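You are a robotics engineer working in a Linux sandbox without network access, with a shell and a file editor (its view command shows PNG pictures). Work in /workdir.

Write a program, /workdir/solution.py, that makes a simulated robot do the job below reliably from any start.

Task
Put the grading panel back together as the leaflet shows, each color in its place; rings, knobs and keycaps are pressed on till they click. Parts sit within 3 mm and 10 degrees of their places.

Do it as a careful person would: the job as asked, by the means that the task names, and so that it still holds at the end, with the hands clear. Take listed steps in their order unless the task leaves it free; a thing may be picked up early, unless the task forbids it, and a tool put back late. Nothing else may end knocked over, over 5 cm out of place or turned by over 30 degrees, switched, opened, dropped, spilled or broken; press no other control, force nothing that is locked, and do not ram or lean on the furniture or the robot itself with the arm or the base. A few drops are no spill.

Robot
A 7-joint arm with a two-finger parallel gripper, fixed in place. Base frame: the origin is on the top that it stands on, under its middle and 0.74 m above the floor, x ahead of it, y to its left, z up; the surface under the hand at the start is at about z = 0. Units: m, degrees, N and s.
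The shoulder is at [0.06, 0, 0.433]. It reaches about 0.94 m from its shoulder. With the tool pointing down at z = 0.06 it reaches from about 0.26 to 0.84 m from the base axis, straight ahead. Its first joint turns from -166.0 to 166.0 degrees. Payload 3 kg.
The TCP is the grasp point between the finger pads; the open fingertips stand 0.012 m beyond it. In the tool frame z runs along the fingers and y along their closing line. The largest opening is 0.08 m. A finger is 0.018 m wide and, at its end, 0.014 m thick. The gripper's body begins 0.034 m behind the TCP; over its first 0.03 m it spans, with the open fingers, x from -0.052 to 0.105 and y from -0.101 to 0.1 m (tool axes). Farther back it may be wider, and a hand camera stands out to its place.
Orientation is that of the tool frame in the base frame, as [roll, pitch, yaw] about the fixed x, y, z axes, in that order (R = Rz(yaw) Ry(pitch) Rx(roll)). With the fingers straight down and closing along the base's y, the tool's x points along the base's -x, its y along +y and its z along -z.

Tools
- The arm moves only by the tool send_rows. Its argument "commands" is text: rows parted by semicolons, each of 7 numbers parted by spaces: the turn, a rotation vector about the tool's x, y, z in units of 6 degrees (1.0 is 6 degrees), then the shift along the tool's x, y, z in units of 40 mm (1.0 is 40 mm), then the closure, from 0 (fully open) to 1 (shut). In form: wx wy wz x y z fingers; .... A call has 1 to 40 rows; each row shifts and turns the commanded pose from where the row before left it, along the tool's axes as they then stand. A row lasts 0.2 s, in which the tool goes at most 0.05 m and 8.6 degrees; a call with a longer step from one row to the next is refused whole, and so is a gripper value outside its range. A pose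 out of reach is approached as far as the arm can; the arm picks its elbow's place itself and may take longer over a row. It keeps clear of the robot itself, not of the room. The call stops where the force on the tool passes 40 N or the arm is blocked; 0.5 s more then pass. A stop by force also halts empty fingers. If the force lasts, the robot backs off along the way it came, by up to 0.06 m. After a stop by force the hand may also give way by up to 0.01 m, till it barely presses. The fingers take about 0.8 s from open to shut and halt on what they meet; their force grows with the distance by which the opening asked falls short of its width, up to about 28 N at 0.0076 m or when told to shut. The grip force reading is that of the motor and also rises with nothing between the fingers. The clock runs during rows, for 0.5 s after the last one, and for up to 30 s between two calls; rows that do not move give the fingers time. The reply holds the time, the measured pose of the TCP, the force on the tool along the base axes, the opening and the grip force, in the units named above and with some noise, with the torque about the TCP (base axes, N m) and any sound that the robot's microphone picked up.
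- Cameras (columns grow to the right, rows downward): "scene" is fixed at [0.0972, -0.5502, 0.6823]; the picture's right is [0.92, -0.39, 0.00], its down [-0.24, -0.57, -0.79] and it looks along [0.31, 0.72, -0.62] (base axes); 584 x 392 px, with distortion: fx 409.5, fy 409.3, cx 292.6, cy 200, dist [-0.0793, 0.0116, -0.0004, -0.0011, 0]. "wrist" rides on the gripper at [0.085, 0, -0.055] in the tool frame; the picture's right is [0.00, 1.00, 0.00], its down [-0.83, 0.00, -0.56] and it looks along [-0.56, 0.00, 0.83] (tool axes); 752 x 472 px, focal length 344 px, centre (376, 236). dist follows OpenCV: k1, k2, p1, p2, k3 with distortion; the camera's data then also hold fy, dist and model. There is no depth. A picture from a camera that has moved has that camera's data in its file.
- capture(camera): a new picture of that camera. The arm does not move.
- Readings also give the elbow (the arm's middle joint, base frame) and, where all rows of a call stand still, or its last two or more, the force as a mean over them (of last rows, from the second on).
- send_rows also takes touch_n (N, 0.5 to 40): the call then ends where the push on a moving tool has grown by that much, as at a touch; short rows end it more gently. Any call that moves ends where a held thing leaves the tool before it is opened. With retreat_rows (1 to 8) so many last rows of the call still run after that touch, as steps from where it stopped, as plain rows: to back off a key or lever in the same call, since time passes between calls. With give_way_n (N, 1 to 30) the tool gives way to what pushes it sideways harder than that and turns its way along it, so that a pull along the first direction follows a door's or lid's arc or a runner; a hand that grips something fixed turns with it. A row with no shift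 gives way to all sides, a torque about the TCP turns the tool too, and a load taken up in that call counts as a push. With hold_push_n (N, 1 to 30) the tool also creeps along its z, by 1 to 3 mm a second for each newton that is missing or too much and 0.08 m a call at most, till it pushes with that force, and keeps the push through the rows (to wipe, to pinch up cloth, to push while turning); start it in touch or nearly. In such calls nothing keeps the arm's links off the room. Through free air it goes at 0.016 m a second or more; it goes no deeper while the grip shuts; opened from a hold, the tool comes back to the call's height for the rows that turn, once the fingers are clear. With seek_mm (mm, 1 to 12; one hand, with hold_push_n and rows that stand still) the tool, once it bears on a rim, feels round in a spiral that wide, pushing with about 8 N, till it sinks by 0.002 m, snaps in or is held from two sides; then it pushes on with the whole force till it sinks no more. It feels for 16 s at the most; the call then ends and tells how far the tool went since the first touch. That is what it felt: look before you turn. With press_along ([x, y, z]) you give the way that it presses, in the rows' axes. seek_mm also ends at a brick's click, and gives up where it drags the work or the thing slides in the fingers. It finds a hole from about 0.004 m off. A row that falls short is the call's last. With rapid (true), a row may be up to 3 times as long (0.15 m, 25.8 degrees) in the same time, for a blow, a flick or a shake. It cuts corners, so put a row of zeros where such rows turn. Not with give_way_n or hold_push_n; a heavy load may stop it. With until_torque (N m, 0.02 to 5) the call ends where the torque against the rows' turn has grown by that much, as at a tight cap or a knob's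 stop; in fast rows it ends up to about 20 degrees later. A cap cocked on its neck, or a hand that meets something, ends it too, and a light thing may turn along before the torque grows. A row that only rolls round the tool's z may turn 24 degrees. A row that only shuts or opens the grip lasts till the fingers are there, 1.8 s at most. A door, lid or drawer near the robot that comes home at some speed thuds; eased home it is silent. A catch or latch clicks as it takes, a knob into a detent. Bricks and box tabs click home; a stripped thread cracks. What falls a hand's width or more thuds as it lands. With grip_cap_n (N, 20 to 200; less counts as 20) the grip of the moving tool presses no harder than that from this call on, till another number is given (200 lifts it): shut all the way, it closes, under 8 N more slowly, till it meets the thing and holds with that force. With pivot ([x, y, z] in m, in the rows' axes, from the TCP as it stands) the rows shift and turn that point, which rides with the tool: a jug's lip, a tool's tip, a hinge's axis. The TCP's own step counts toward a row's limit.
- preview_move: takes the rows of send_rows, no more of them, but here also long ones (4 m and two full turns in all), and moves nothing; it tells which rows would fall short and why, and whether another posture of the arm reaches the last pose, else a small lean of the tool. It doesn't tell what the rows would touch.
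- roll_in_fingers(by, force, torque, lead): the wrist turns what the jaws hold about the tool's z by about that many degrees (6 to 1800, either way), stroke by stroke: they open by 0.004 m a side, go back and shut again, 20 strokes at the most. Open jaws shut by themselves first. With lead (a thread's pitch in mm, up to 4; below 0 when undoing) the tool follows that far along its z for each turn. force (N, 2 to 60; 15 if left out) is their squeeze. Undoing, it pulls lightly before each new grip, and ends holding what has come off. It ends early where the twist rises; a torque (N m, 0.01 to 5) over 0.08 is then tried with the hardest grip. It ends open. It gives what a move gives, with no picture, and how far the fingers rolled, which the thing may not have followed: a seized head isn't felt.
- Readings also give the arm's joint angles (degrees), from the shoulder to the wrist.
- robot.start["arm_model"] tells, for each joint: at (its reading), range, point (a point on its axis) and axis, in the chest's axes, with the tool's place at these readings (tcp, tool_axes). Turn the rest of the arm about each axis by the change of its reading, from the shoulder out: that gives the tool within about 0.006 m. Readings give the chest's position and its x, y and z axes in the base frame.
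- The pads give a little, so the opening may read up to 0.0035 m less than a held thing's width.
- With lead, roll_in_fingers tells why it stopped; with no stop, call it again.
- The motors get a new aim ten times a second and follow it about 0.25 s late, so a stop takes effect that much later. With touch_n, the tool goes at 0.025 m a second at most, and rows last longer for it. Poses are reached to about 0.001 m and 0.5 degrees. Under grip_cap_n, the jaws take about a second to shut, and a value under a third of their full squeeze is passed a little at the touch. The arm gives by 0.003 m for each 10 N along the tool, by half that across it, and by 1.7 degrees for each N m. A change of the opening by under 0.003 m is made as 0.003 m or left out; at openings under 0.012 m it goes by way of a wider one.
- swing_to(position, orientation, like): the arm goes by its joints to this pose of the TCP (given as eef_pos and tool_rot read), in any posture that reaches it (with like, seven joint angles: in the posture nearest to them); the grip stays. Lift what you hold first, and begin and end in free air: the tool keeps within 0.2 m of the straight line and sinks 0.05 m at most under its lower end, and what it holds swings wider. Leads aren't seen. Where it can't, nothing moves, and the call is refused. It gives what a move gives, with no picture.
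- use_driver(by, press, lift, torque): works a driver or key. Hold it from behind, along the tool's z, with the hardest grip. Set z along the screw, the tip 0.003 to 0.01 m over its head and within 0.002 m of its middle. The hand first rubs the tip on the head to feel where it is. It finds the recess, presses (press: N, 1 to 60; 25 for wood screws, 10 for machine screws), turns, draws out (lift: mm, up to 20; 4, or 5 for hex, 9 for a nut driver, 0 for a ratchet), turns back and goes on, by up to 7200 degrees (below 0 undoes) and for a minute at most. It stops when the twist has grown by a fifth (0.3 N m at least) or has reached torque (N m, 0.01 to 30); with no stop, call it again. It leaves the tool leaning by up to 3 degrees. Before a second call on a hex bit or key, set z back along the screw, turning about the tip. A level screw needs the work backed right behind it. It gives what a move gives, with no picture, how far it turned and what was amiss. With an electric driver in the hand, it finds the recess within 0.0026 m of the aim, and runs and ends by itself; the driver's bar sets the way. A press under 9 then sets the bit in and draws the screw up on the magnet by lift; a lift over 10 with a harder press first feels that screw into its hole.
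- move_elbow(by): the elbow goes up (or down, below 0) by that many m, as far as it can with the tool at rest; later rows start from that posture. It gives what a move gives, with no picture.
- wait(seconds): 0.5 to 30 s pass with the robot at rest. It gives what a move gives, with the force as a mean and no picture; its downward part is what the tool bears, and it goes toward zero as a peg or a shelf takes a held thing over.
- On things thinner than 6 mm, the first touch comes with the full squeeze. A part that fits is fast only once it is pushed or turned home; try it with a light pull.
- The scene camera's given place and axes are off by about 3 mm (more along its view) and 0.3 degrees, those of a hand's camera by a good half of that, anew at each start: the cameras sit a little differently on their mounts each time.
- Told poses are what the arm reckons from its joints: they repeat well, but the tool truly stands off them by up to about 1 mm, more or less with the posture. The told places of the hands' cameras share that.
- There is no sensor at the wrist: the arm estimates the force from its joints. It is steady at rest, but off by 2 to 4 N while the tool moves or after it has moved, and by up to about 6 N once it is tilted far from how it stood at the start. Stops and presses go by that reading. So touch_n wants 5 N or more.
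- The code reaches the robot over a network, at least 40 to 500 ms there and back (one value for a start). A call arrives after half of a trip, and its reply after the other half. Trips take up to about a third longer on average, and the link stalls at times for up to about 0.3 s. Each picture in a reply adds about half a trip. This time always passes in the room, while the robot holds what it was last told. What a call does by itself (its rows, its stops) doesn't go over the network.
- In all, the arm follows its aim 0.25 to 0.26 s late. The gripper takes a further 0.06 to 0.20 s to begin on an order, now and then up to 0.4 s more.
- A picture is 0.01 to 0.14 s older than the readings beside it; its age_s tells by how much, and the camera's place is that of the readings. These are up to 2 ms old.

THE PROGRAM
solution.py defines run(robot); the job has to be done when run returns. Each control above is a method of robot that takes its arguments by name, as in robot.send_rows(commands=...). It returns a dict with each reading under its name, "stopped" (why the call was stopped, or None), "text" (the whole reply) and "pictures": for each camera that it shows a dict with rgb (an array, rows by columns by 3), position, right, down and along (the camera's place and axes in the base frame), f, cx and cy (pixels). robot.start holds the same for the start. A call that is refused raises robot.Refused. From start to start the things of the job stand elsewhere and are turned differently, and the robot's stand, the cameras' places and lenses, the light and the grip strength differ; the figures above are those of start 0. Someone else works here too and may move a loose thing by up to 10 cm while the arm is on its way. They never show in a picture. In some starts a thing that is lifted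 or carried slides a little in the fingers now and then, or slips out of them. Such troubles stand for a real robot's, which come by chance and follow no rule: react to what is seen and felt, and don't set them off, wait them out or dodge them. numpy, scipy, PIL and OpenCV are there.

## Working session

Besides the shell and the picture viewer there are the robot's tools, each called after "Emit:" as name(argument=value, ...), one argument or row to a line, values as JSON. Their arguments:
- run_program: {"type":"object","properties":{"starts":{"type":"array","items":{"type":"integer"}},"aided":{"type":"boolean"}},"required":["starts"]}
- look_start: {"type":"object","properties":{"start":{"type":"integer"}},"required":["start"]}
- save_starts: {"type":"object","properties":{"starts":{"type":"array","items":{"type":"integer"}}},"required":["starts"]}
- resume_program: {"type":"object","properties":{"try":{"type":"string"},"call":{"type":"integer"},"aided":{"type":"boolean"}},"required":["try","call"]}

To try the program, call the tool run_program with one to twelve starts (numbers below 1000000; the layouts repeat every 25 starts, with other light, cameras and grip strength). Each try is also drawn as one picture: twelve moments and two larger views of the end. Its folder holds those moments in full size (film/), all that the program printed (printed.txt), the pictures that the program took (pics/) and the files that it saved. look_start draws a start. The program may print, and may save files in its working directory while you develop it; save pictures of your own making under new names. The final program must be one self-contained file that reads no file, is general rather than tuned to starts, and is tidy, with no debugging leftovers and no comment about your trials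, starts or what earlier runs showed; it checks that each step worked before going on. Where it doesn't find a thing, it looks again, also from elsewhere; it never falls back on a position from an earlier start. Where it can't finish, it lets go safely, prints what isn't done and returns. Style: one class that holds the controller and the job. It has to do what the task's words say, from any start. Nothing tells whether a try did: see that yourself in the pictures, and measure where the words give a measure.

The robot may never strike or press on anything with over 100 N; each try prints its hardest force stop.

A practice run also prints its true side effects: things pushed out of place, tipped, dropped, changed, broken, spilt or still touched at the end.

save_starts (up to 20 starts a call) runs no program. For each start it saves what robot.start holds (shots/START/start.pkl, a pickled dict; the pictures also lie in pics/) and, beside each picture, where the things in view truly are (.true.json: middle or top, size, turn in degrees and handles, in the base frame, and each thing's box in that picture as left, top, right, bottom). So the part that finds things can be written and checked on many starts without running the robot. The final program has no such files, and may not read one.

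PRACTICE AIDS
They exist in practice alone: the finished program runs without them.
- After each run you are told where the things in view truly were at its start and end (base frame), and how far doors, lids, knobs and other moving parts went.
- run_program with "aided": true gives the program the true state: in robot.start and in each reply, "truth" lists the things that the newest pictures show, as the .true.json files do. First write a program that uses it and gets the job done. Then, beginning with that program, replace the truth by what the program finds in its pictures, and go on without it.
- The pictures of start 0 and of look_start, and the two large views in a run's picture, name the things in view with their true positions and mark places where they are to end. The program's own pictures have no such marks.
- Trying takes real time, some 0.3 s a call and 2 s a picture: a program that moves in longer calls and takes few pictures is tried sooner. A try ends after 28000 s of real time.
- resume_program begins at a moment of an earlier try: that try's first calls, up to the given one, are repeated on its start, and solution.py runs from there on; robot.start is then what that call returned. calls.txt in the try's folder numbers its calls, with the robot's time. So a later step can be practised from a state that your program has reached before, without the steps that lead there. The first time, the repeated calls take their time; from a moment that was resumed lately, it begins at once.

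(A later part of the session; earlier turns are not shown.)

View /workdir/dev/m_scene0.jpg

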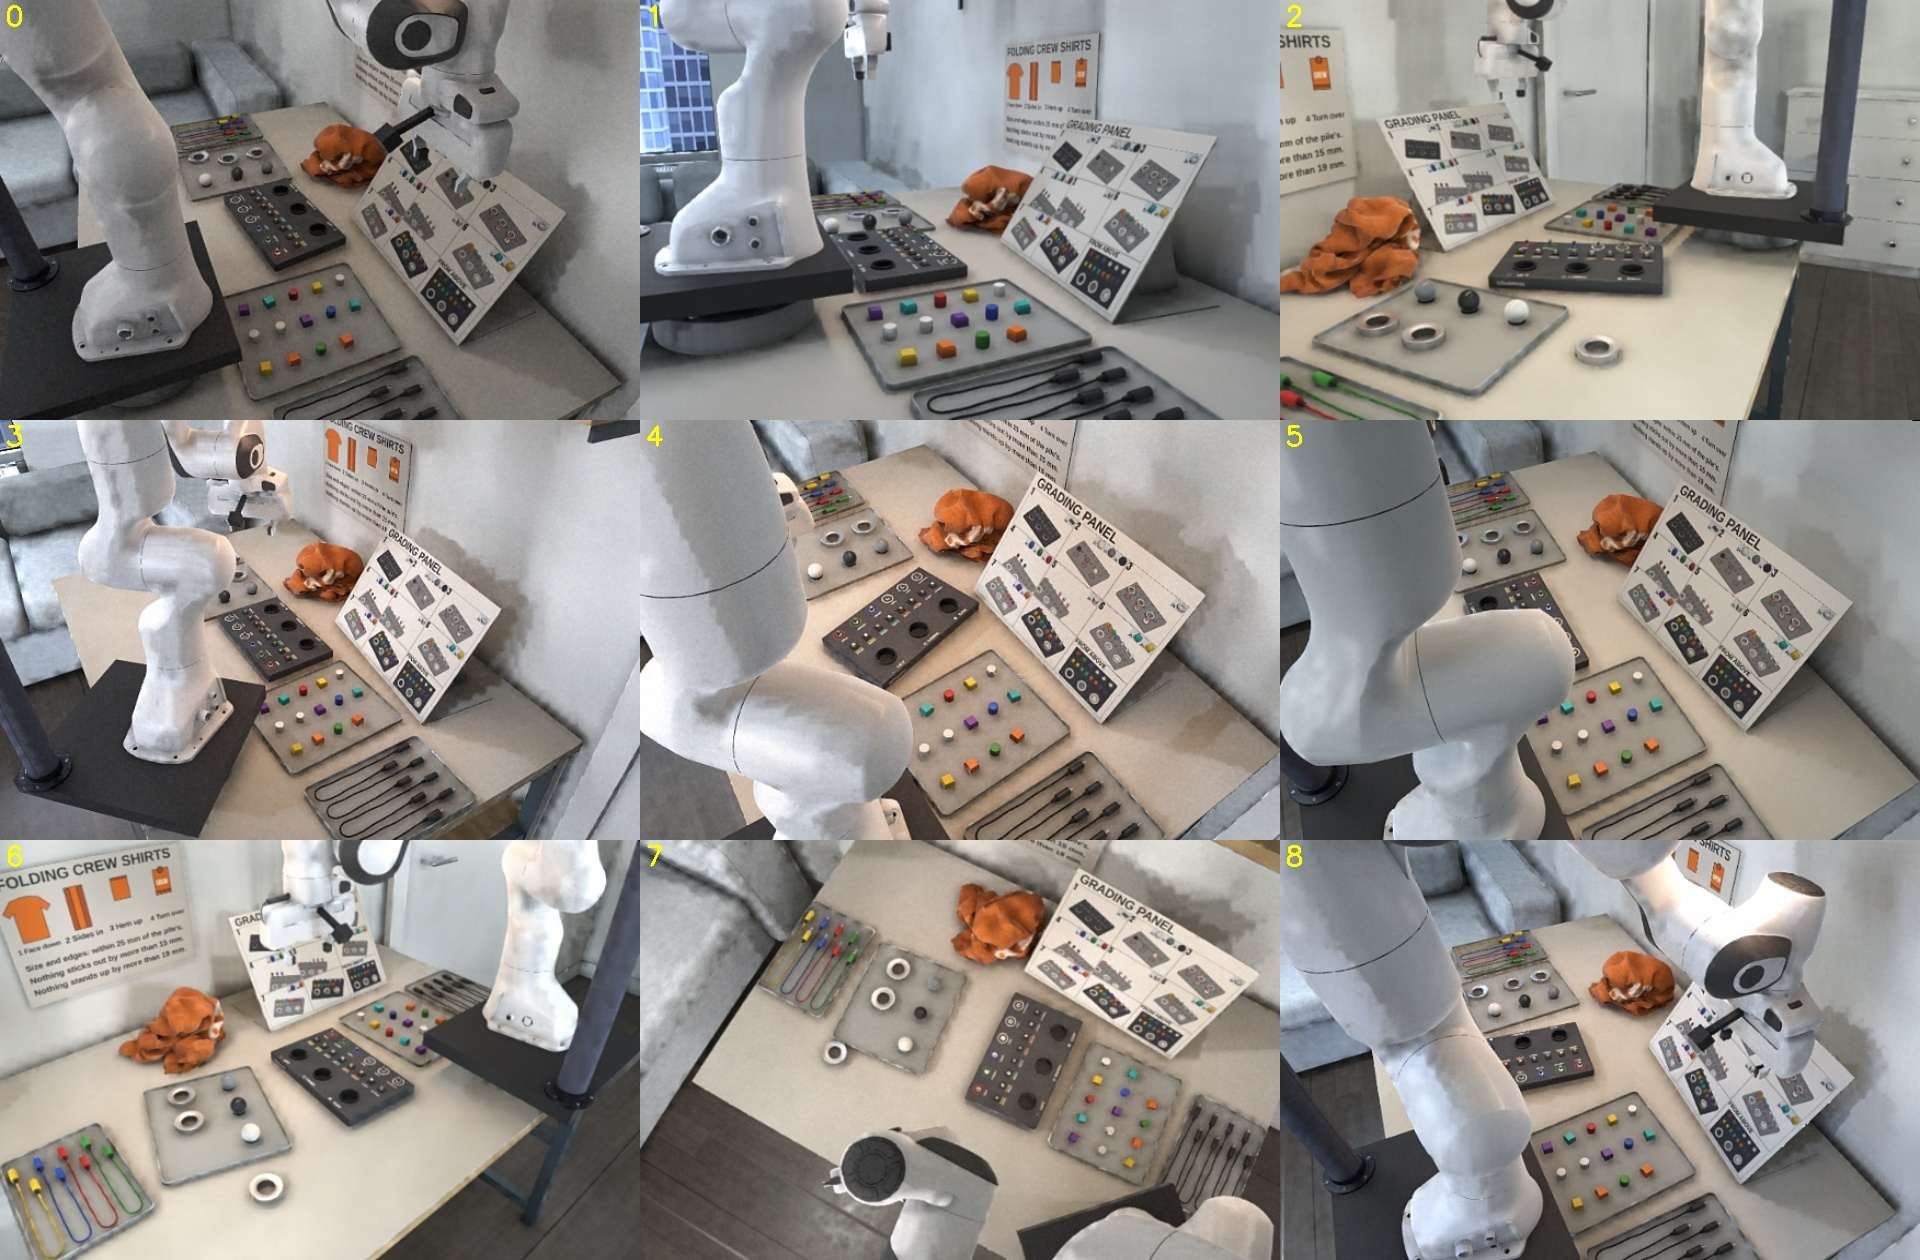

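View /workdir/dev/m_wrist0.jpg

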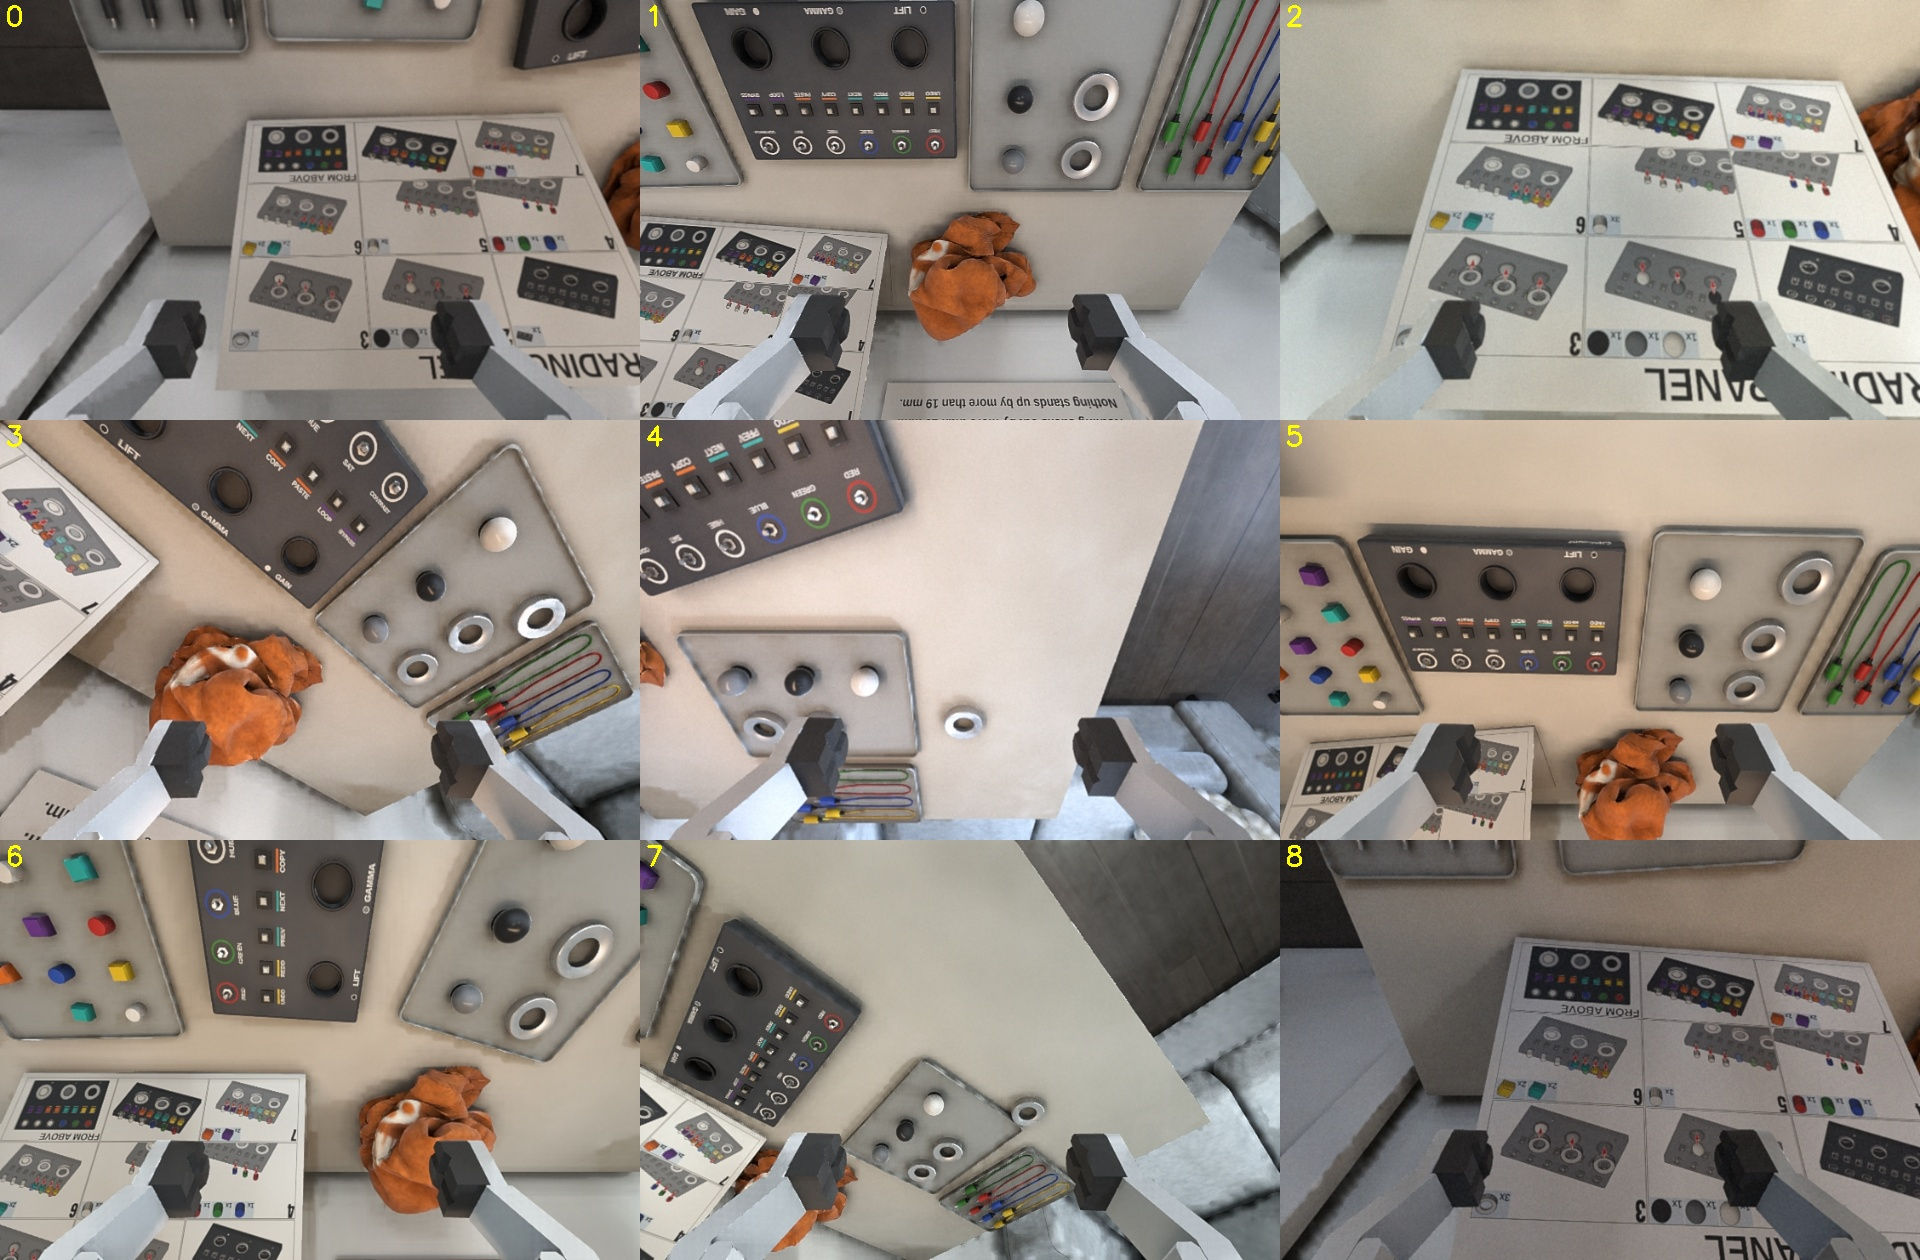

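View /workdir/dev/m_scene1.jpg

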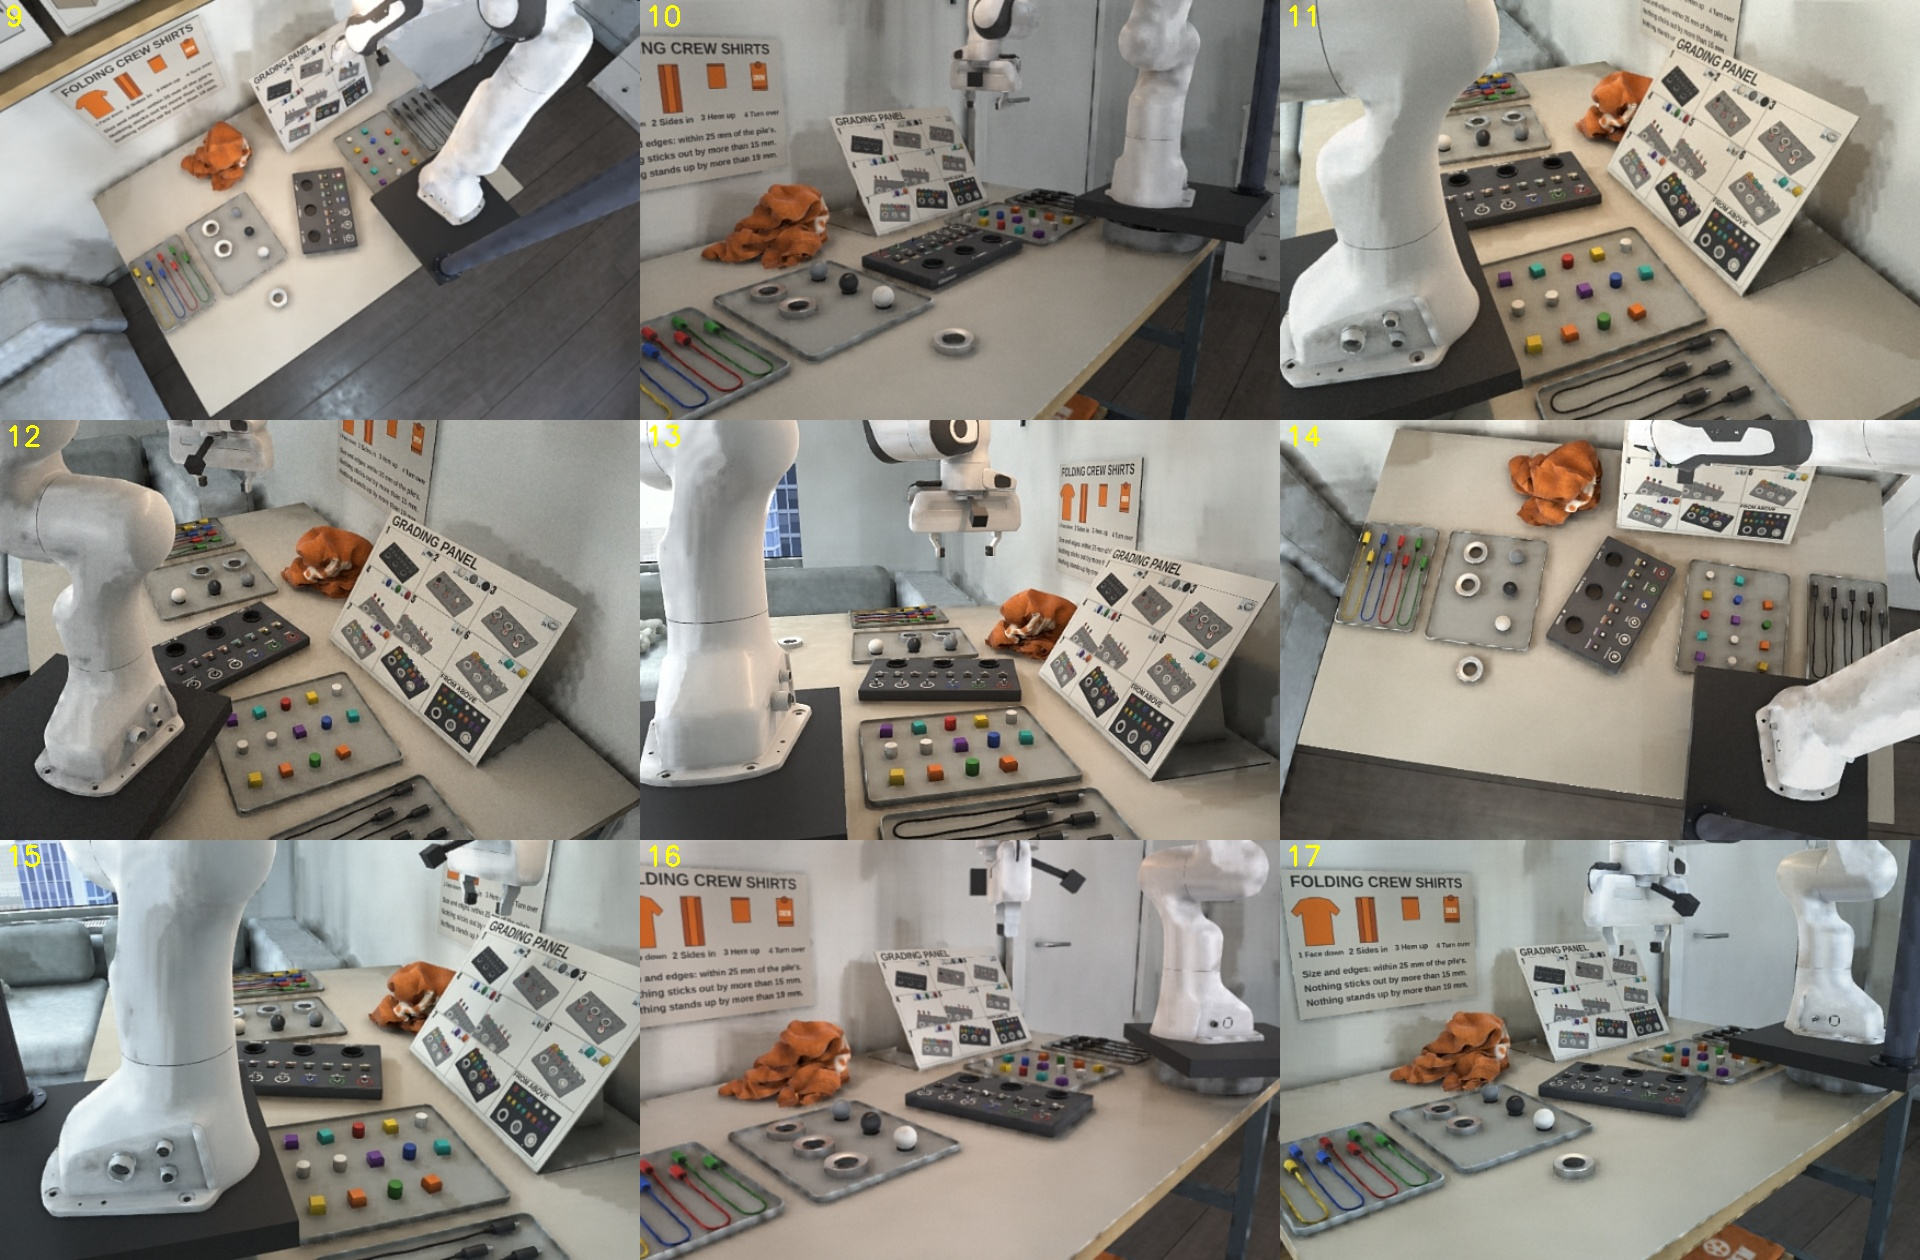

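View /workdir/dev/m_scene2.jpg

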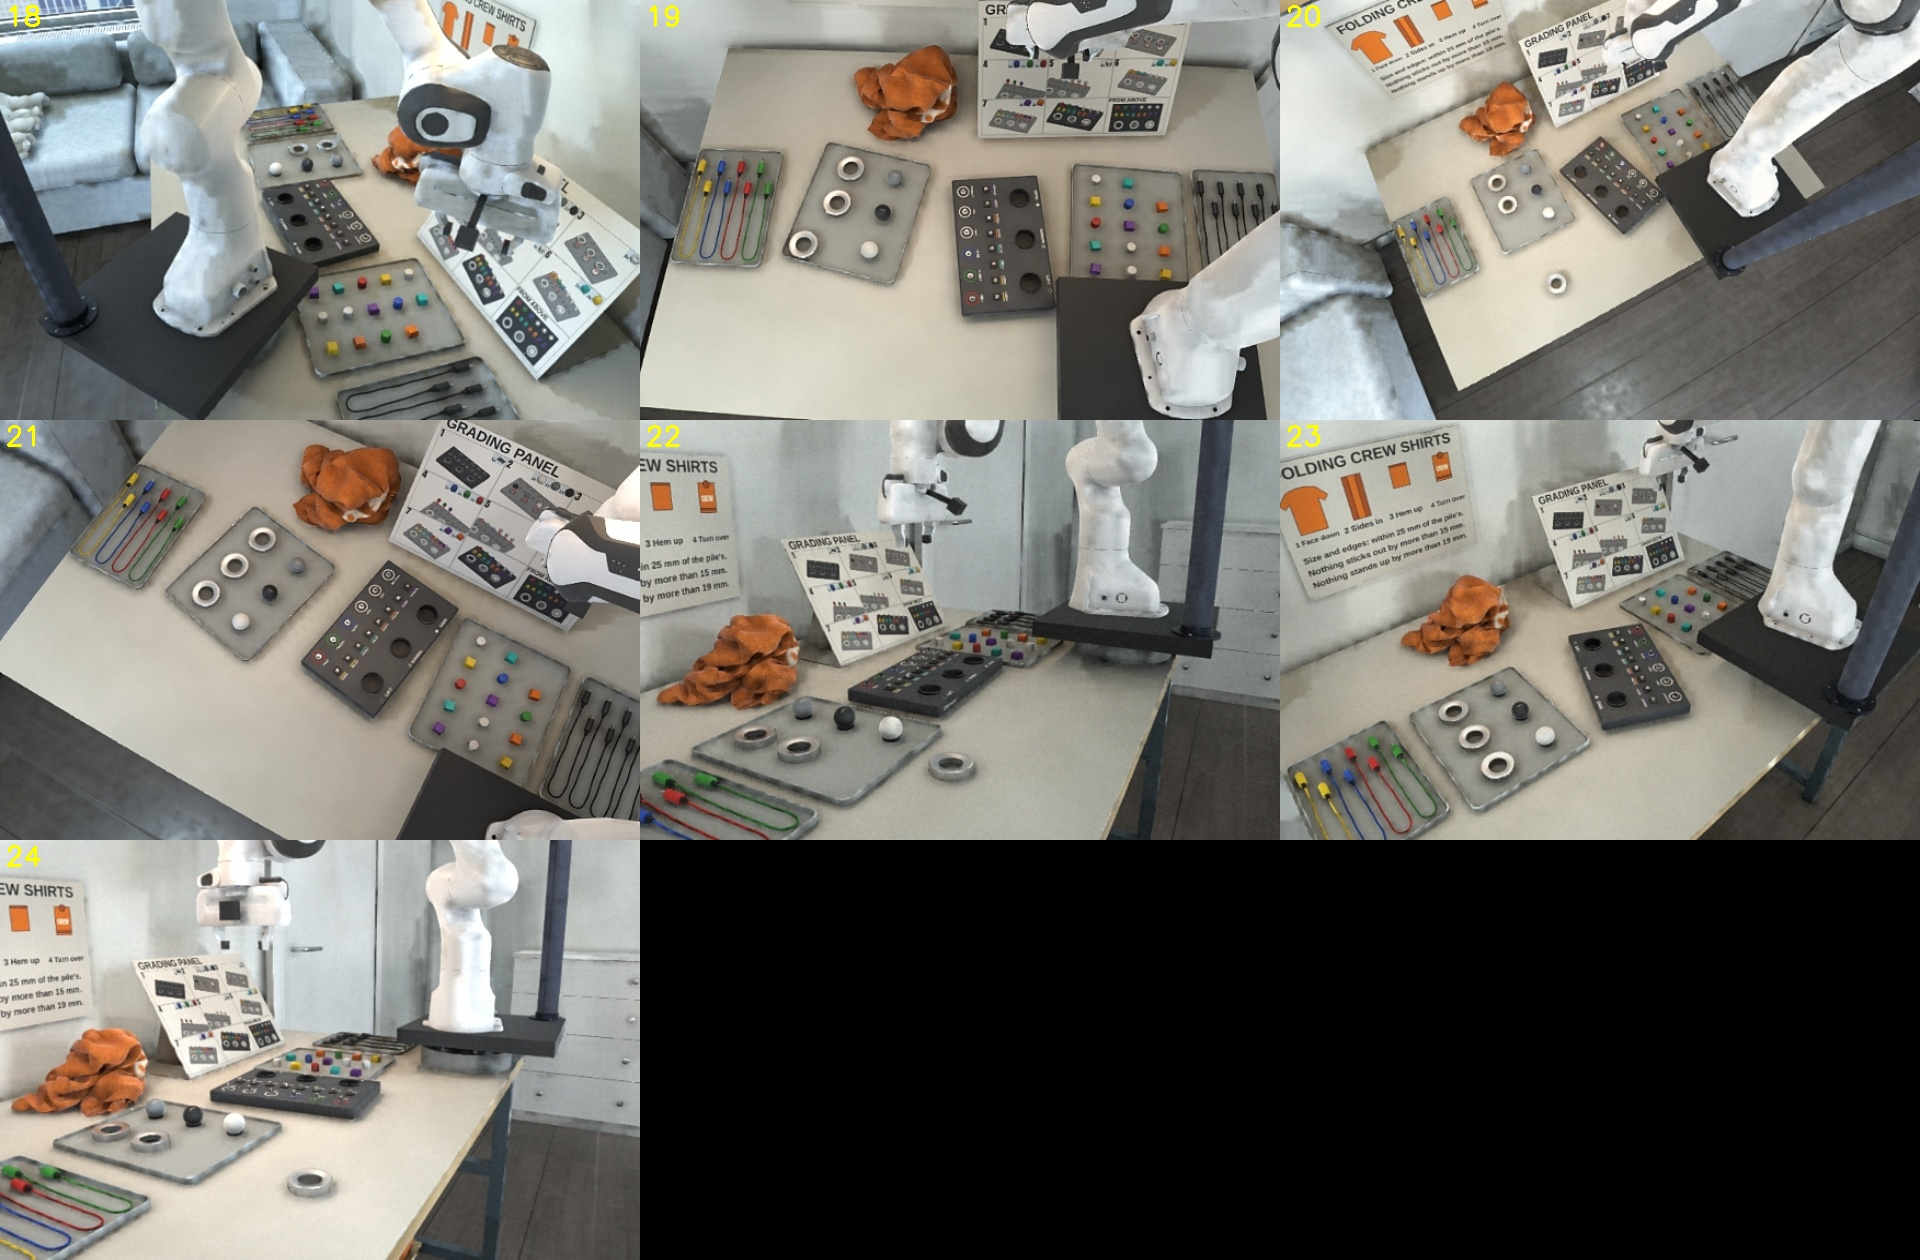

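```bash
cd /workdir; python3 -c "
import json,numpy as np
for i in range(25):
    t=json.load(open(f'shots/{i}/pics/000_scene.true.json'))['things']
    r=[(np.hypot(*x['centre'][:2]),np.degrees(np.arctan2(x['centre'][1],x['centre'][0])),x['name']) for x in t]
    print(i,'r %.2f..%.2f'%(min(a[0] for a in r),max(a[0] for a in r)),'az %.0f..%.0f'%(min(a[1] for a in r),max(a[1] for a in r)),'tilt',max(x['tilt'] for x in t),'z',sorted(set(x['foot_top_z'][0] for x in t)), 'keyyaw',[x['yaw'] for x in t if 'keycap' in x['name']],'knobyaw',[x['yaw'] for x in t if 'knob' in x['name']])
"
```

```text
0 r 0.19..0.70 az -33..71 tilt 0 z [0.0, 0.004, 0.005] keyyaw [-99.0, -90.0, -81.0] knobyaw [90.0, 90.0, 90.0, 90.0, 90.0, 90.0]
1 r 0.24..0.62 az -50..62 tilt 0 z [0.0, 0.004, 0.005] keyyaw [-98.0, -89.0, -80.0, -98.0] knobyaw [91.0, 91.0, 91.0, 91.0, 91.0, 91.0]
2 r 0.19..0.78 az -3..82 tilt 0 z [0.0, 0.004, 0.005] keyyaw [-89.0, -80.0, -98.0] knobyaw [91.0, 91.0, 91.0, 91.0, 91.0, 91.0]
3 r 0.20..0.70 az -72..26 tilt 0 z [0.0, 0.004, 0.005] keyyaw [-142.0, -133.0, -124.0] knobyaw [47.0, 47.0, 47.0, 47.0, 47.0, 47.0]
4 r 0.21..0.88 az -72..-6 tilt 0 z [0.0, 0.004, 0.005] keyyaw [174.0, -177.0, -168.0] knobyaw [3.0, 3.0, 3.0, 3.0, 3.0, 3.0]
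5 r 0.20..0.82 az 7..75 tilt 0 z [0.0, 0.004, 0.005] keyyaw [-99.0, -90.0, -81.0] knobyaw [90.0, 90.0, 90.0, 90.0, 90.0, 90.0]
6 r 0.24..0.78 az 6..83 tilt 0 z [0.0, 0.004, 0.005] keyyaw [-89.0, -80.0, -98.0, -89.0] knobyaw [91.0, 91.0, 91.0, 91.0, 91.0]
7 r 0.22..0.87 az -28..37 tilt 0 z [0.0, 0.004, 0.005] keyyaw [-141.0, -132.0, -123.0] knobyaw [48.0, 48.0, 48.0, 48.0, 48.0, 48.0]
8 r 0.19..0.79 az -3..75 tilt 0 z [0.0, 0.004, 0.005] keyyaw [-96.0, -87.0, -78.0] knobyaw [93.0, 93.0, 93.0, 93.0, 93.0, 93.0]
9 r 0.19..0.79 az -7..85 tilt 0 z [0.0, 0.004, 0.005] keyyaw [-100.0, -91.0, -82.0] knobyaw [89.0, 89.0, 89.0, 89.0, 89.0, 89.0]
10 r 0.20..0.83 az -83..-4 tilt 0 z [0.0, 0.004, 0.005] keyyaw [171.0, 180.0, -171.0] knobyaw [0.0, 0.0, 0.0, 0.0, 0.0, 0.0]
11 r 0.19..0.76 az -8..82 tilt 0 z [0.0, 0.004, 0.005] keyyaw [-99.0, -90.0, -81.0] knobyaw [90.0, 90.0, 90.0, 90.0, 90.0, 90.0]
12 r 0.20..0.69 az -70..35 tilt 0 z [0.0, 0.004, 0.005] keyyaw [-148.0, -139.0, -130.0] knobyaw [41.0, 41.0, 41.0, 41.0, 41.0, 41.0]
13 r 0.20..0.79 az -83..-1 tilt 0 z [0.0, 0.004, 0.005] keyyaw [171.0, 180.0, -171.0] knobyaw [0.0, 0.0, 0.0, 0.0, 0.0, 0.0]
14 r 0.20..0.83 az 11..82 tilt 0 z [0.0, 0.004, 0.005] keyyaw [-101.0, -92.0, -83.0] knobyaw [88.0, 88.0, 88.0, 88.0, 88.0, 88.0]
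15 r 0.20..0.75 az -4..75 tilt 0 z [0.0, 0.004, 0.005] keyyaw [-99.0, -90.0, -81.0] knobyaw [90.0, 90.0, 90.0, 90.0, 90.0, 90.0]
16 r 0.23..0.86 az -24..31 tilt 0 z [0.0, 0.004, 0.005] keyyaw [-146.0, -137.0, -128.0] knobyaw [43.0, 43.0, 43.0, 43.0, 43.0, 43.0]
17 r 0.19..0.83 az 9..83 tilt 0 z [0.0, 0.004, 0.005] keyyaw [-98.0, -89.0, -80.0] knobyaw [91.0, 91.0, 91.0, 91.0, 91.0, 91.0]
18 r 0.19..0.70 az -75..22 tilt 0 z [0.0, 0.004, 0.005] keyyaw [-145.0, -136.0, -127.0, -145.0] knobyaw [44.0, 44.0, 44.0, 44.0, 44.0, 44.0]
19 r 0.19..0.75 az -4..73 tilt 0 z [0.0, 0.004, 0.005] keyyaw [-102.0, -93.0, -84.0] knobyaw [87.0, 87.0, 87.0, 87.0, 87.0, 87.0]
20 r 0.19..0.75 az -5..88 tilt 0 z [0.0, 0.004, 0.005] keyyaw [-99.0, -90.0, -81.0] knobyaw [90.0, 90.0, 90.0, 90.0, 90.0, 90.0]
21 r 0.21..0.83 az 16..74 tilt 0 z [0.0, 0.004, 0.005] keyyaw [-99.0, -90.0, -81.0] knobyaw [90.0, 90.0, 90.0, 90.0, 90.0, 90.0]
22 r 0.19..0.83 az 8..82 tilt 0 z [0.0, 0.004, 0.005] keyyaw [-103.0, -94.0, -85.0] knobyaw [86.0, 86.0, 86.0, 86.0, 86.0, 86.0]
23 r 0.25..0.77 az -4..75 tilt 0 z [0.0, 0.004, 0.005] keyyaw [-90.0, -81.0, -99.0, -90.0] knobyaw [90.0, 90.0, 90.0, 90.0, 90.0]
24 r 0.22..0.86 az -69..-2 tilt 0 z [0.0, 0.004, 0.005] keyyaw [174.0, -177.0, -168.0] knobyaw [3.0, 3.0, 3.0, 3.0, 3.0, 3.0]
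```

```bash
cd /workdir; cat > dev/base.py <<'E'
import numpy as np, cv2, pickle, time
from scipy.spatial.transform import Rotation as Rot
def down(yaw, lean=0.0):
    """tool x points along azimuth yaw; lean>0 tips fingers toward tool +x"""
    c,s=np.cos(np.radians(yaw)),np.sin(np.radians(yaw))
    R=np.array([[c,s,0],[s,-c,0],[0,0,-1.0]])
    return R@Rot.from_rotvec([0,np.radians(lean),0]).as_matrix()
class B:
    def __init__(s,robot):
        s.r=robot; s.last=robot.start; s.g=0.0; s.n=0
    def pose(s):
        return np.array(s.last['eef_pos']),Rot.from_euler('xyz',s.last['tool_rot'],degrees=True).as_matrix()
    def rows(s,p,R,step=0.045,ang=8.0,p0=None,R0=None):
        if p0 is None: p0,R0=s.pose()
        rv=Rot.from_matrix(R0.T@R).as_rotvec()
        n=max(1,int(np.ceil(np.linalg.norm(p-p0)/step)),int(np.ceil(np.degrees(np.linalg.norm(rv))/ang)))
        out=[];Rk=R0
        for k in range(n):
            d=Rk.T@(p-p0)/n
            out.append(list(np.degrees(rv)/n/6)+list(d/0.04)+[s.g])
            Rk=Rk@Rot.from_rotvec(rv/n).as_matrix()
        return out
    def send(s,rows,**k):
        t=time.time()
        s.last=s.r.send_rows(commands='; '.join(' '.join('%.5f'%v for v in r) for r in rows),**k)
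        print('--',len(rows),k,'pics',list(s.last.get('pictures',{})));print(s.last['text'])
        return s.last
    def move(s,p,R,**k):
        kk={a:k.pop(a) for a in ('step','ang') if a in k}
        s.send(s.rows(np.array(p,float),R,**kk),**k)
        q,Q=s.pose(); print('   err mm',np.round((q-p)*1000,2),'deg',np.round(np.degrees(Rot.from_matrix(R.T@Q).as_rotvec()),2))
    def snap(s,name,cam='wrist'):
        r=s.r.capture(camera=cam)
        pickle.dump(r,open(name+'.pkl','wb'))
        return r
E
cat dev/base.py > solution.py; cat >> solution.py <<'E'
def run(robot):
    b=B(robot)
    print([a for a in dir(robot) if not a.startswith('_')])
    b.move([0.40,-0.11,0.343],down(180))
    b.move([0.42,0.0,0.20],down(180,-15)); b.snap('leaf1')
    b.move([0.38,0.0,0.13],down(180,-25)); b.snap('leaf2')
    b.move([0.36,0.0,0.22],down(180,0)); b.snap('a')
    b.move([0.36,0.25,0.22],down(180,30)); b.snap('panel1')
    b.move([0.36,0.25,0.12],down(180,30)); b.snap('panel2')
    b.move([0.32,0.25,0.075],down(180,0)); b.snap('panel3')
    b.move([0.36,0.25,0.2],down(180,0))
    b.move([0.29,0.55,0.12],down(180,20)); b.snap('ring1')
    b.move([0.295,0.59,0.045],down(180,0)); b.snap('ring2')
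    b.move([0.295,0.59,0.2],down(180,0))
    b.move([0.36,0.25,0.2],down(180,0))
    b.move([0.33,-0.05,0.2],down(180,20)); b.snap('tray1')
    b.move([0.36,-0.02,0.05],down(180,0)); b.snap('tray2')
    print(robot.preview_move(commands='0 0 0 4 0 0 0'))
    print(b.last.keys())
E
```

```text
(no output)
```

Emit:
run_program(
  starts=[0],
  aided=true,
)

```text
start 0: the program ran to its end; ended at 37 s after 25 calls; force stops 0; side effects: none; picture: runs/004_start0/film.png
truly, at the start (base frame, m): grading panel middle [0.342, 0.256, 0.019], turned 98.0 degrees; black trackball middle [0.295, 0.49, 0.022], turned 90.0 degrees; grey trackball middle [0.38, 0.49, 0.022], turned 90.0 degrees; white trackball middle [0.21, 0.49, 0.022], turned 90.0 degrees; trackball ring middle [0.217, 0.632, 0.011], turned -107.0 degrees; trackball ring middle [0.295, 0.59, 0.011], turned 90.0 degrees; trackball ring middle [0.38, 0.59, 0.011], turned 90.0 degrees; red knob middle [0.284, 0.019, 0.014], turned 90.0 degrees; green knob middle [0.283, -0.121, 0.014], turned 90.0 degrees; blue knob middle [0.334, -0.051, 0.014], turned 90.0 degrees; white knob middle [0.184, -0.05, 0.014], turned 90.0 degrees; white knob middle [0.234, -0.051, 0.014], turned 90.0 degrees; white knob middle [0.384, 0.019, 0.014], turned 90.0 degrees; yellow keycap middle [0.183, -0.12, 0.012], turned -99.0 degrees; yellow keycap middle [0.334, 0.019, 0.012], turned -90.0 degrees; teal keycap middle [0.234, 0.019, 0.012], turned -81.0 degrees
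truly, at the end (base frame, m): grading panel middle [0.342, 0.256, 0.019], turned 98.0 degrees; black trackball middle [0.295, 0.49, 0.022], turned 90.0 degrees; grey trackball middle [0.38, 0.49, 0.022], turned 90.0 degrees; white trackball middle [0.21, 0.49, 0.022], turned 90.0 degrees; trackball ring middle [0.217, 0.632, 0.011], turned -107.0 degrees; trackball ring middle [0.295, 0.59, 0.011], turned 90.0 degrees; trackball ring middle [0.38, 0.59, 0.011], turned 90.0 degrees; red knob middle [0.284, 0.019, 0.014], turned 90.0 degrees; green knob middle [0.283, -0.121, 0.014], turned 90.0 degrees; blue knob middle [0.334, -0.051, 0.014], turned 90.0 degrees; white knob middle [0.184, -0.05, 0.014], turned 90.0 degrees; white knob middle [0.234, -0.051, 0.014], turned 90.0 degrees; white knob middle [0.384, 0.019, 0.014], turned 90.0 degrees; yellow keycap middle [0.183, -0.12, 0.012], turned -99.0 degrees; yellow keycap middle [0.334, 0.019, 0.012], turned -90.0 degrees; teal keycap middle [0.234, 0.019, 0.012], turned -81.0 degrees
], 'size': [0.29, 0.18, 0.038], 'yaw': 98.0, 'tilt': 0, 'foot_top_z': [0.0, 0.038]}, {'name': 'black trackball', 'centre': [0.295, 0.49, 0.022], 'size': [0.034, 0.034, 0.034], 'yaw': 90.0, 'tilt': 0, 'foot_top_z': [0.005, 0.039]}, {'name': 'grey trackball', 'centre': [0.38, 0.49, 0.022], 'size': [0.034, 0.034, 0.034], 'yaw': 90.0, 'tilt': 0, 'foot_top_z': [0.005, 0.039]}, {'name': 'white trackball', 'centre': [0.21, 0.49, 0.022], 'size': [0.034, 0.034, 0.034], 'yaw': 90.0, 'tilt': 0, 'foot_top_z': [0.005, 0.039]}, {'name': 'trackball ring', 'centre': [0.217, 0.632, 0.011], 'size': [0.058, 0.058, 0.014], 'yaw': -107.0, 'tilt': 0, 'foot_top_z': [0.004, 0.018]}, {'name': 'trackball ring', 'centre': [0.295, 0.59, 0.011], 'size': [0.058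, 0.058, 0.014], 'yaw': 90.0, 'tilt': 0, 'foot_top_z': [0.004, 0.018]}, {'name': 'trackball ring', 'centre': [0.38, 0.59, 0.011], 'size': [0.058, 0.058, 0.014], 'yaw': 90.0, 'tilt': 0, 'foot_top_z': [0.004, 0.018]}, {'name': 'red knob', 'centre': [0.284, 0.019, 0.014], 'size': [0.018, 0.018, 0.019], 'yaw': 90.0, 'tilt': 0, 'foot_top_z': [0.004, 0.023]}, {'name': 'green knob', 'centre': [0.283, -0.121, 0.014], 'size': [0.018, 0.018, 0.019], 'yaw': 90.0, 'tilt': 0, 'foot_top_z': [0.004, 0.023]}, {'name': 'blue knob', 'centre': [0.334, -0.051, 0.014], 'size': [0.018, 0.018, 0.019], 'yaw': 90.0, 'tilt': 0, 'foot_top_z': [0.004, 0.023]}, {'name': 'white knob', 'centre': [0.184, -0.05, 0.014], 'size': [0.018, 0.018, 0.019], 'yaw': 90.0, 'tilt': 0, 'foot_top_z': [0.004, 0.023]}, {'name': 'white knob', 'centre': [0.234, -0.051, 0.014], 'size': [0.018, 0.018, 0.019], 'yaw': 90.0, 'tilt': 0, 'foot_top_z': [0.004, 0.023]}, {'name': 'white knob', 'centre': [0.384, 0.019, 0.014], 'size': [0.018, 0.018, 0.019], 'yaw': 90.0, 'tilt': 0, 'foot_top_z': [0.004, 0.023]}, {'name': 'yellow keycap', 'centre': [0.183, -0.12, 0.012], 'size': [0.019, 0.019, 0.015], 'yaw': -99.0, 'tilt': 0, 'foot_top_z': [0.004, 0.019]}, {'name': 'yellow keycap', 'centre': [0.334, 0.019, 0.012], 'size': [0.019, 0.019, 0.015], 'yaw': -90.0, 'tilt': 0, 'foot_top_z': [0.004, 0.019]}, {'name': 'teal keycap', 'centre': [0.234, 0.019, 0.012], 'size': [0.019, 0.019, 0.015], 'yaw': -81.0, 'tilt': 0, 'foot_top_z': [0.004, 0.019]}], 'pictures': {}}
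dict_keys(['stopped', 'text', 't', 'eef_pos', 'tool_rot', 'wrist_force', 'wrist_torque', 'opening', 'grip_force', 'joint angles', 'elbow', "joints allow a turn about the tool's z of", 'chest position', 'chest axes', 'truth', 'pictures'])
```

```bash
cd /workdir; ls runs/004_start0 runs/004_start0/pics; cut -c1-400 runs/004_start0/printed.txt | head -70; cat runs/004_start0/calls.txt | cut -c1-200 | head; grep "err mm" runs/004_start0/printed.txt; tail -2 runs/004_start0/printed.txt | cut -c1-700
```

```text
runs/004_start0:
a.pkl
calls.txt
film
film.png
leaf1.pkl
leaf2.pkl
panel1.pkl
panel2.pkl
panel3.pkl
pics
printed.txt
ring1.pkl
ring2.pkl
solution.py
tray1.pkl
tray2.pkl

runs/004_start0/pics:
000_scene.json
000_scene.png
000_wrist.json
000_wrist.png
003_wrist.json
003_wrist.png
006_wrist.json
006_wrist.png
008_wrist.json
008_wrist.png
011_wrist.json
011_wrist.png
013_wrist.json
013_wrist.png
015_wrist.json
015_wrist.png
019_wrist.json
019_wrist.png
021_wrist.json
021_wrist.png
026_wrist.json
026_wrist.png
029_wrist.json
029_wrist.png
['Refused', 'start']
-- 2 {} pics []
t: 1.1
eef_pos: [0.3996, -0.1096, 0.3423]
tool_rot: [-180.0, 0.2, -180.0]
wrist_force: [2.9, -0.1, 1.5]
wrist_torque: [-0.01, 0.45, 0.16]
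opening: 0.08
grip_force: 0.1
joint angles: [3.0, -28.5, -22.3, 159.6, -14.1, 47.7, -7.3]
elbow: [-0.0221, -0.036, 0.7468]
joints allow a turn about the tool's z of: [180.0, -240.0]
chest position: [0.0, -0.0001, 0.4331]
chest axes: [[1.0, 0.0, 0.0], [0.0, 1.0, 0.0], [0.0, 0.0, 1.0]]
   err mm [-0.4  0.4 -0.7] deg [ 0.  -0.2 -0. ]
-- 5 {} pics []
t: 3.1
eef_pos: [0.4204, -0.0005, 0.2008]
tool_rot: [-180.0, 14.8, -179.9]
wrist_force: [2.1, -1.1, 1.7]
wrist_torque: [0.18, 0.2, 0.1]
opening: 0.08
grip_force: 0.0
joint angles: [13.9, 1.1, -16.2, 171.0, -7.5, -7.0, 5.3]
elbow: [0.148, -0.0019, 0.7471]
joints allow a turn about the tool's z of: [120.0, -260.0]
chest position: [0.0, -0.0001, 0.4331]
chest axes: [[1.0, 0.0, 0.0], [0.0, 1.0, 0.0], [0.0, 0.0, 1.0]]
   err mm [ 0.4 -0.5  0.8] deg [-0.03  0.2  -0.1 ]
-- 2 {} pics []
t: 8.4
eef_pos: [0.3794, 0.0002, 0.1297]
tool_rot: [180.0, 25.1, -180.0]
wrist_force: [0.6, 1.5, 0.3]
wrist_torque: [-0.05, 0.12, 0.08]
opening: 0.08
grip_force: 0.0
joint angles: [-75.9, 30.5, 54.8, 159.1, -148.9, 24.1, 118.6]
elbow: [0.175, -0.1789, 0.681]
joints allow a turn about the tool's z of: [60.0, -360.0]
chest position: [0.0, -0.0001, 0.4331]
chest axes: [[1.0, 0.0, 0.0], [0.0, 1.0, 0.0], [0.0, 0.0, 1.0]]
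   err mm [-0.6  0.2 -0.3] deg [-0.  -0.1 -0. ]
-- 4 {} pics []
t: 10.6
eef_pos: [0.3687, -0.0004, 0.1806]
tool_rot: [-180.0, 11.0, 179.7]
wrist_force: [-0.2, 3.3, 0.0]
wrist_torque: [-0.27, 0.13, -0.07]
opening: 0.08
grip_force: 0.1
joint angles: [-64.3, 6.2, 44.5, 165.3, -92.3, 0.6, 72.1]
elbow: [0.1519, -0.0581, 0.741]
out of reach, approached as far as the arm can: row 3 (row 3: the arm can't take that pose from this posture; short by 0.017 m and 5.0 degrees)
joints allow a turn about the tool's z of: [50.0, -280.0]
chest position: [0.0, 0.0, 0.4331]
chest axes: [[1.0, 0.0, 0.0], [0.0, 1.0, -0.0001], [0.0, 0.0001, 1.0]]
   err mm [  8.7  -0.4 -39.4] deg [  0.03 -11.     0.3 ]
-- 6 {} pics []
t: 15.6
eef_pos: [0.3582, 0.251, 0.2205]
tool_rot: [-179.8, -30.0, -179.8]
wrist_force: [2.6, 1.0, -0.8]
wrist_torque: [-0.09, 0.33, 0.05]
opening: 0.08
grip_force: 0.1
joint angles: [62.8, 10.8, -28.5, 139.9, 24.6, 59.3, 15.3]
elbow: [0.1551, 0.098, 0.7302]
joints allow a turn about the tool's z of: [130.0, -220.0]
chest position: [0.0, -0.0001, 0.4331]
1 1.1 s send_rows
2 3.1 s send_rows
3 3.5 s capture
4 8.4 s send_rows
5 8.7 s capture
6 10.6 s send_rows
7 10.9 s capture
8 15.6 s send_rows
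9 15.9 s capture
10 17.5 s send_rows
   err mm [-0.4  0.4 -0.7] deg [ 0.  -0.2 -0. ]
   err mm [ 0.4 -0.5  0.8] deg [-0.03  0.2  -0.1 ]
   err mm [-0.6  0.2 -0.3] deg [-0.  -0.1 -0. ]
   err mm [  8.7  -0.4 -39.4] deg [  0.03 -11.     0.3 ]
   err mm [-1.8  1.   0.5] deg [ 0.3  -0.   -0.17]
   err mm [ 0.9 -1.1 -0.8] deg [ 0.1  0.2 -0. ]
   err mm [0.3 0.7 0.5] deg [-0.1 -0.1  0.3]
   err mm [-0.5 -0.2  0.3] deg [-0.2  0.1 -0.2]
   err mm [ 0.6 -0.3 -1.3] deg [ 0.2  -0.1   0.28]
   err mm [0.8 1.2 1. ] deg [-0.1  0.1 -0.4]
   err mm [-0.6 -1.3  0.2] deg [-0.2  0.1  0.2]
   err mm [-1.   0.4 -0.3] deg [ 0.  -0.2  0.1]
   err mm [-0.6 -0.1  0.9] deg [ 0.07 -0.3  -0.19]
   err mm [ 0.5 -0.1 -0.1] deg [-0.1  0.3  0.4]
{'stopped': None, 'text': "would fall short: row 1 (row 1: the arm would meet the robot's body; short by 0.056 m and 0.0 degrees; no clear posture reaches the last pose from here)", 'would fall short': "row 1 (row 1: the arm would meet the robot's body; short by 0.056 m and 0.0 degrees; no clear posture reaches the last pose from here)", 'truth': [{'name': 'grading panel', 'centre': [0.342, 0.256, 0.019], 'size': [0.29, 0.18, 0.038], 'yaw': 98.0, 'tilt': 0, 'foot_top_z': [0.0, 0.038]}, {'name': 'black trackball', 'centre': [0.295, 0.49, 0.022], 'size': [0.034, 0.034, 0.034], 'yaw': 90.0, 'tilt': 0, 'foot_top_z': [0.005, 0.039]}, {'name': 'grey trackball', 'centre': [0.38, 0.49, 0.022], 'size
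dict_keys(['stopped', 'text', 't', 'eef_pos', 'tool_rot', 'wrist_force', 'wrist_torque', 'opening', 'grip_force', 'joint angles', 'elbow', "joints allow a turn about the tool's z of", 'chest position', 'chest axes', 'truth', 'pictures'])
```

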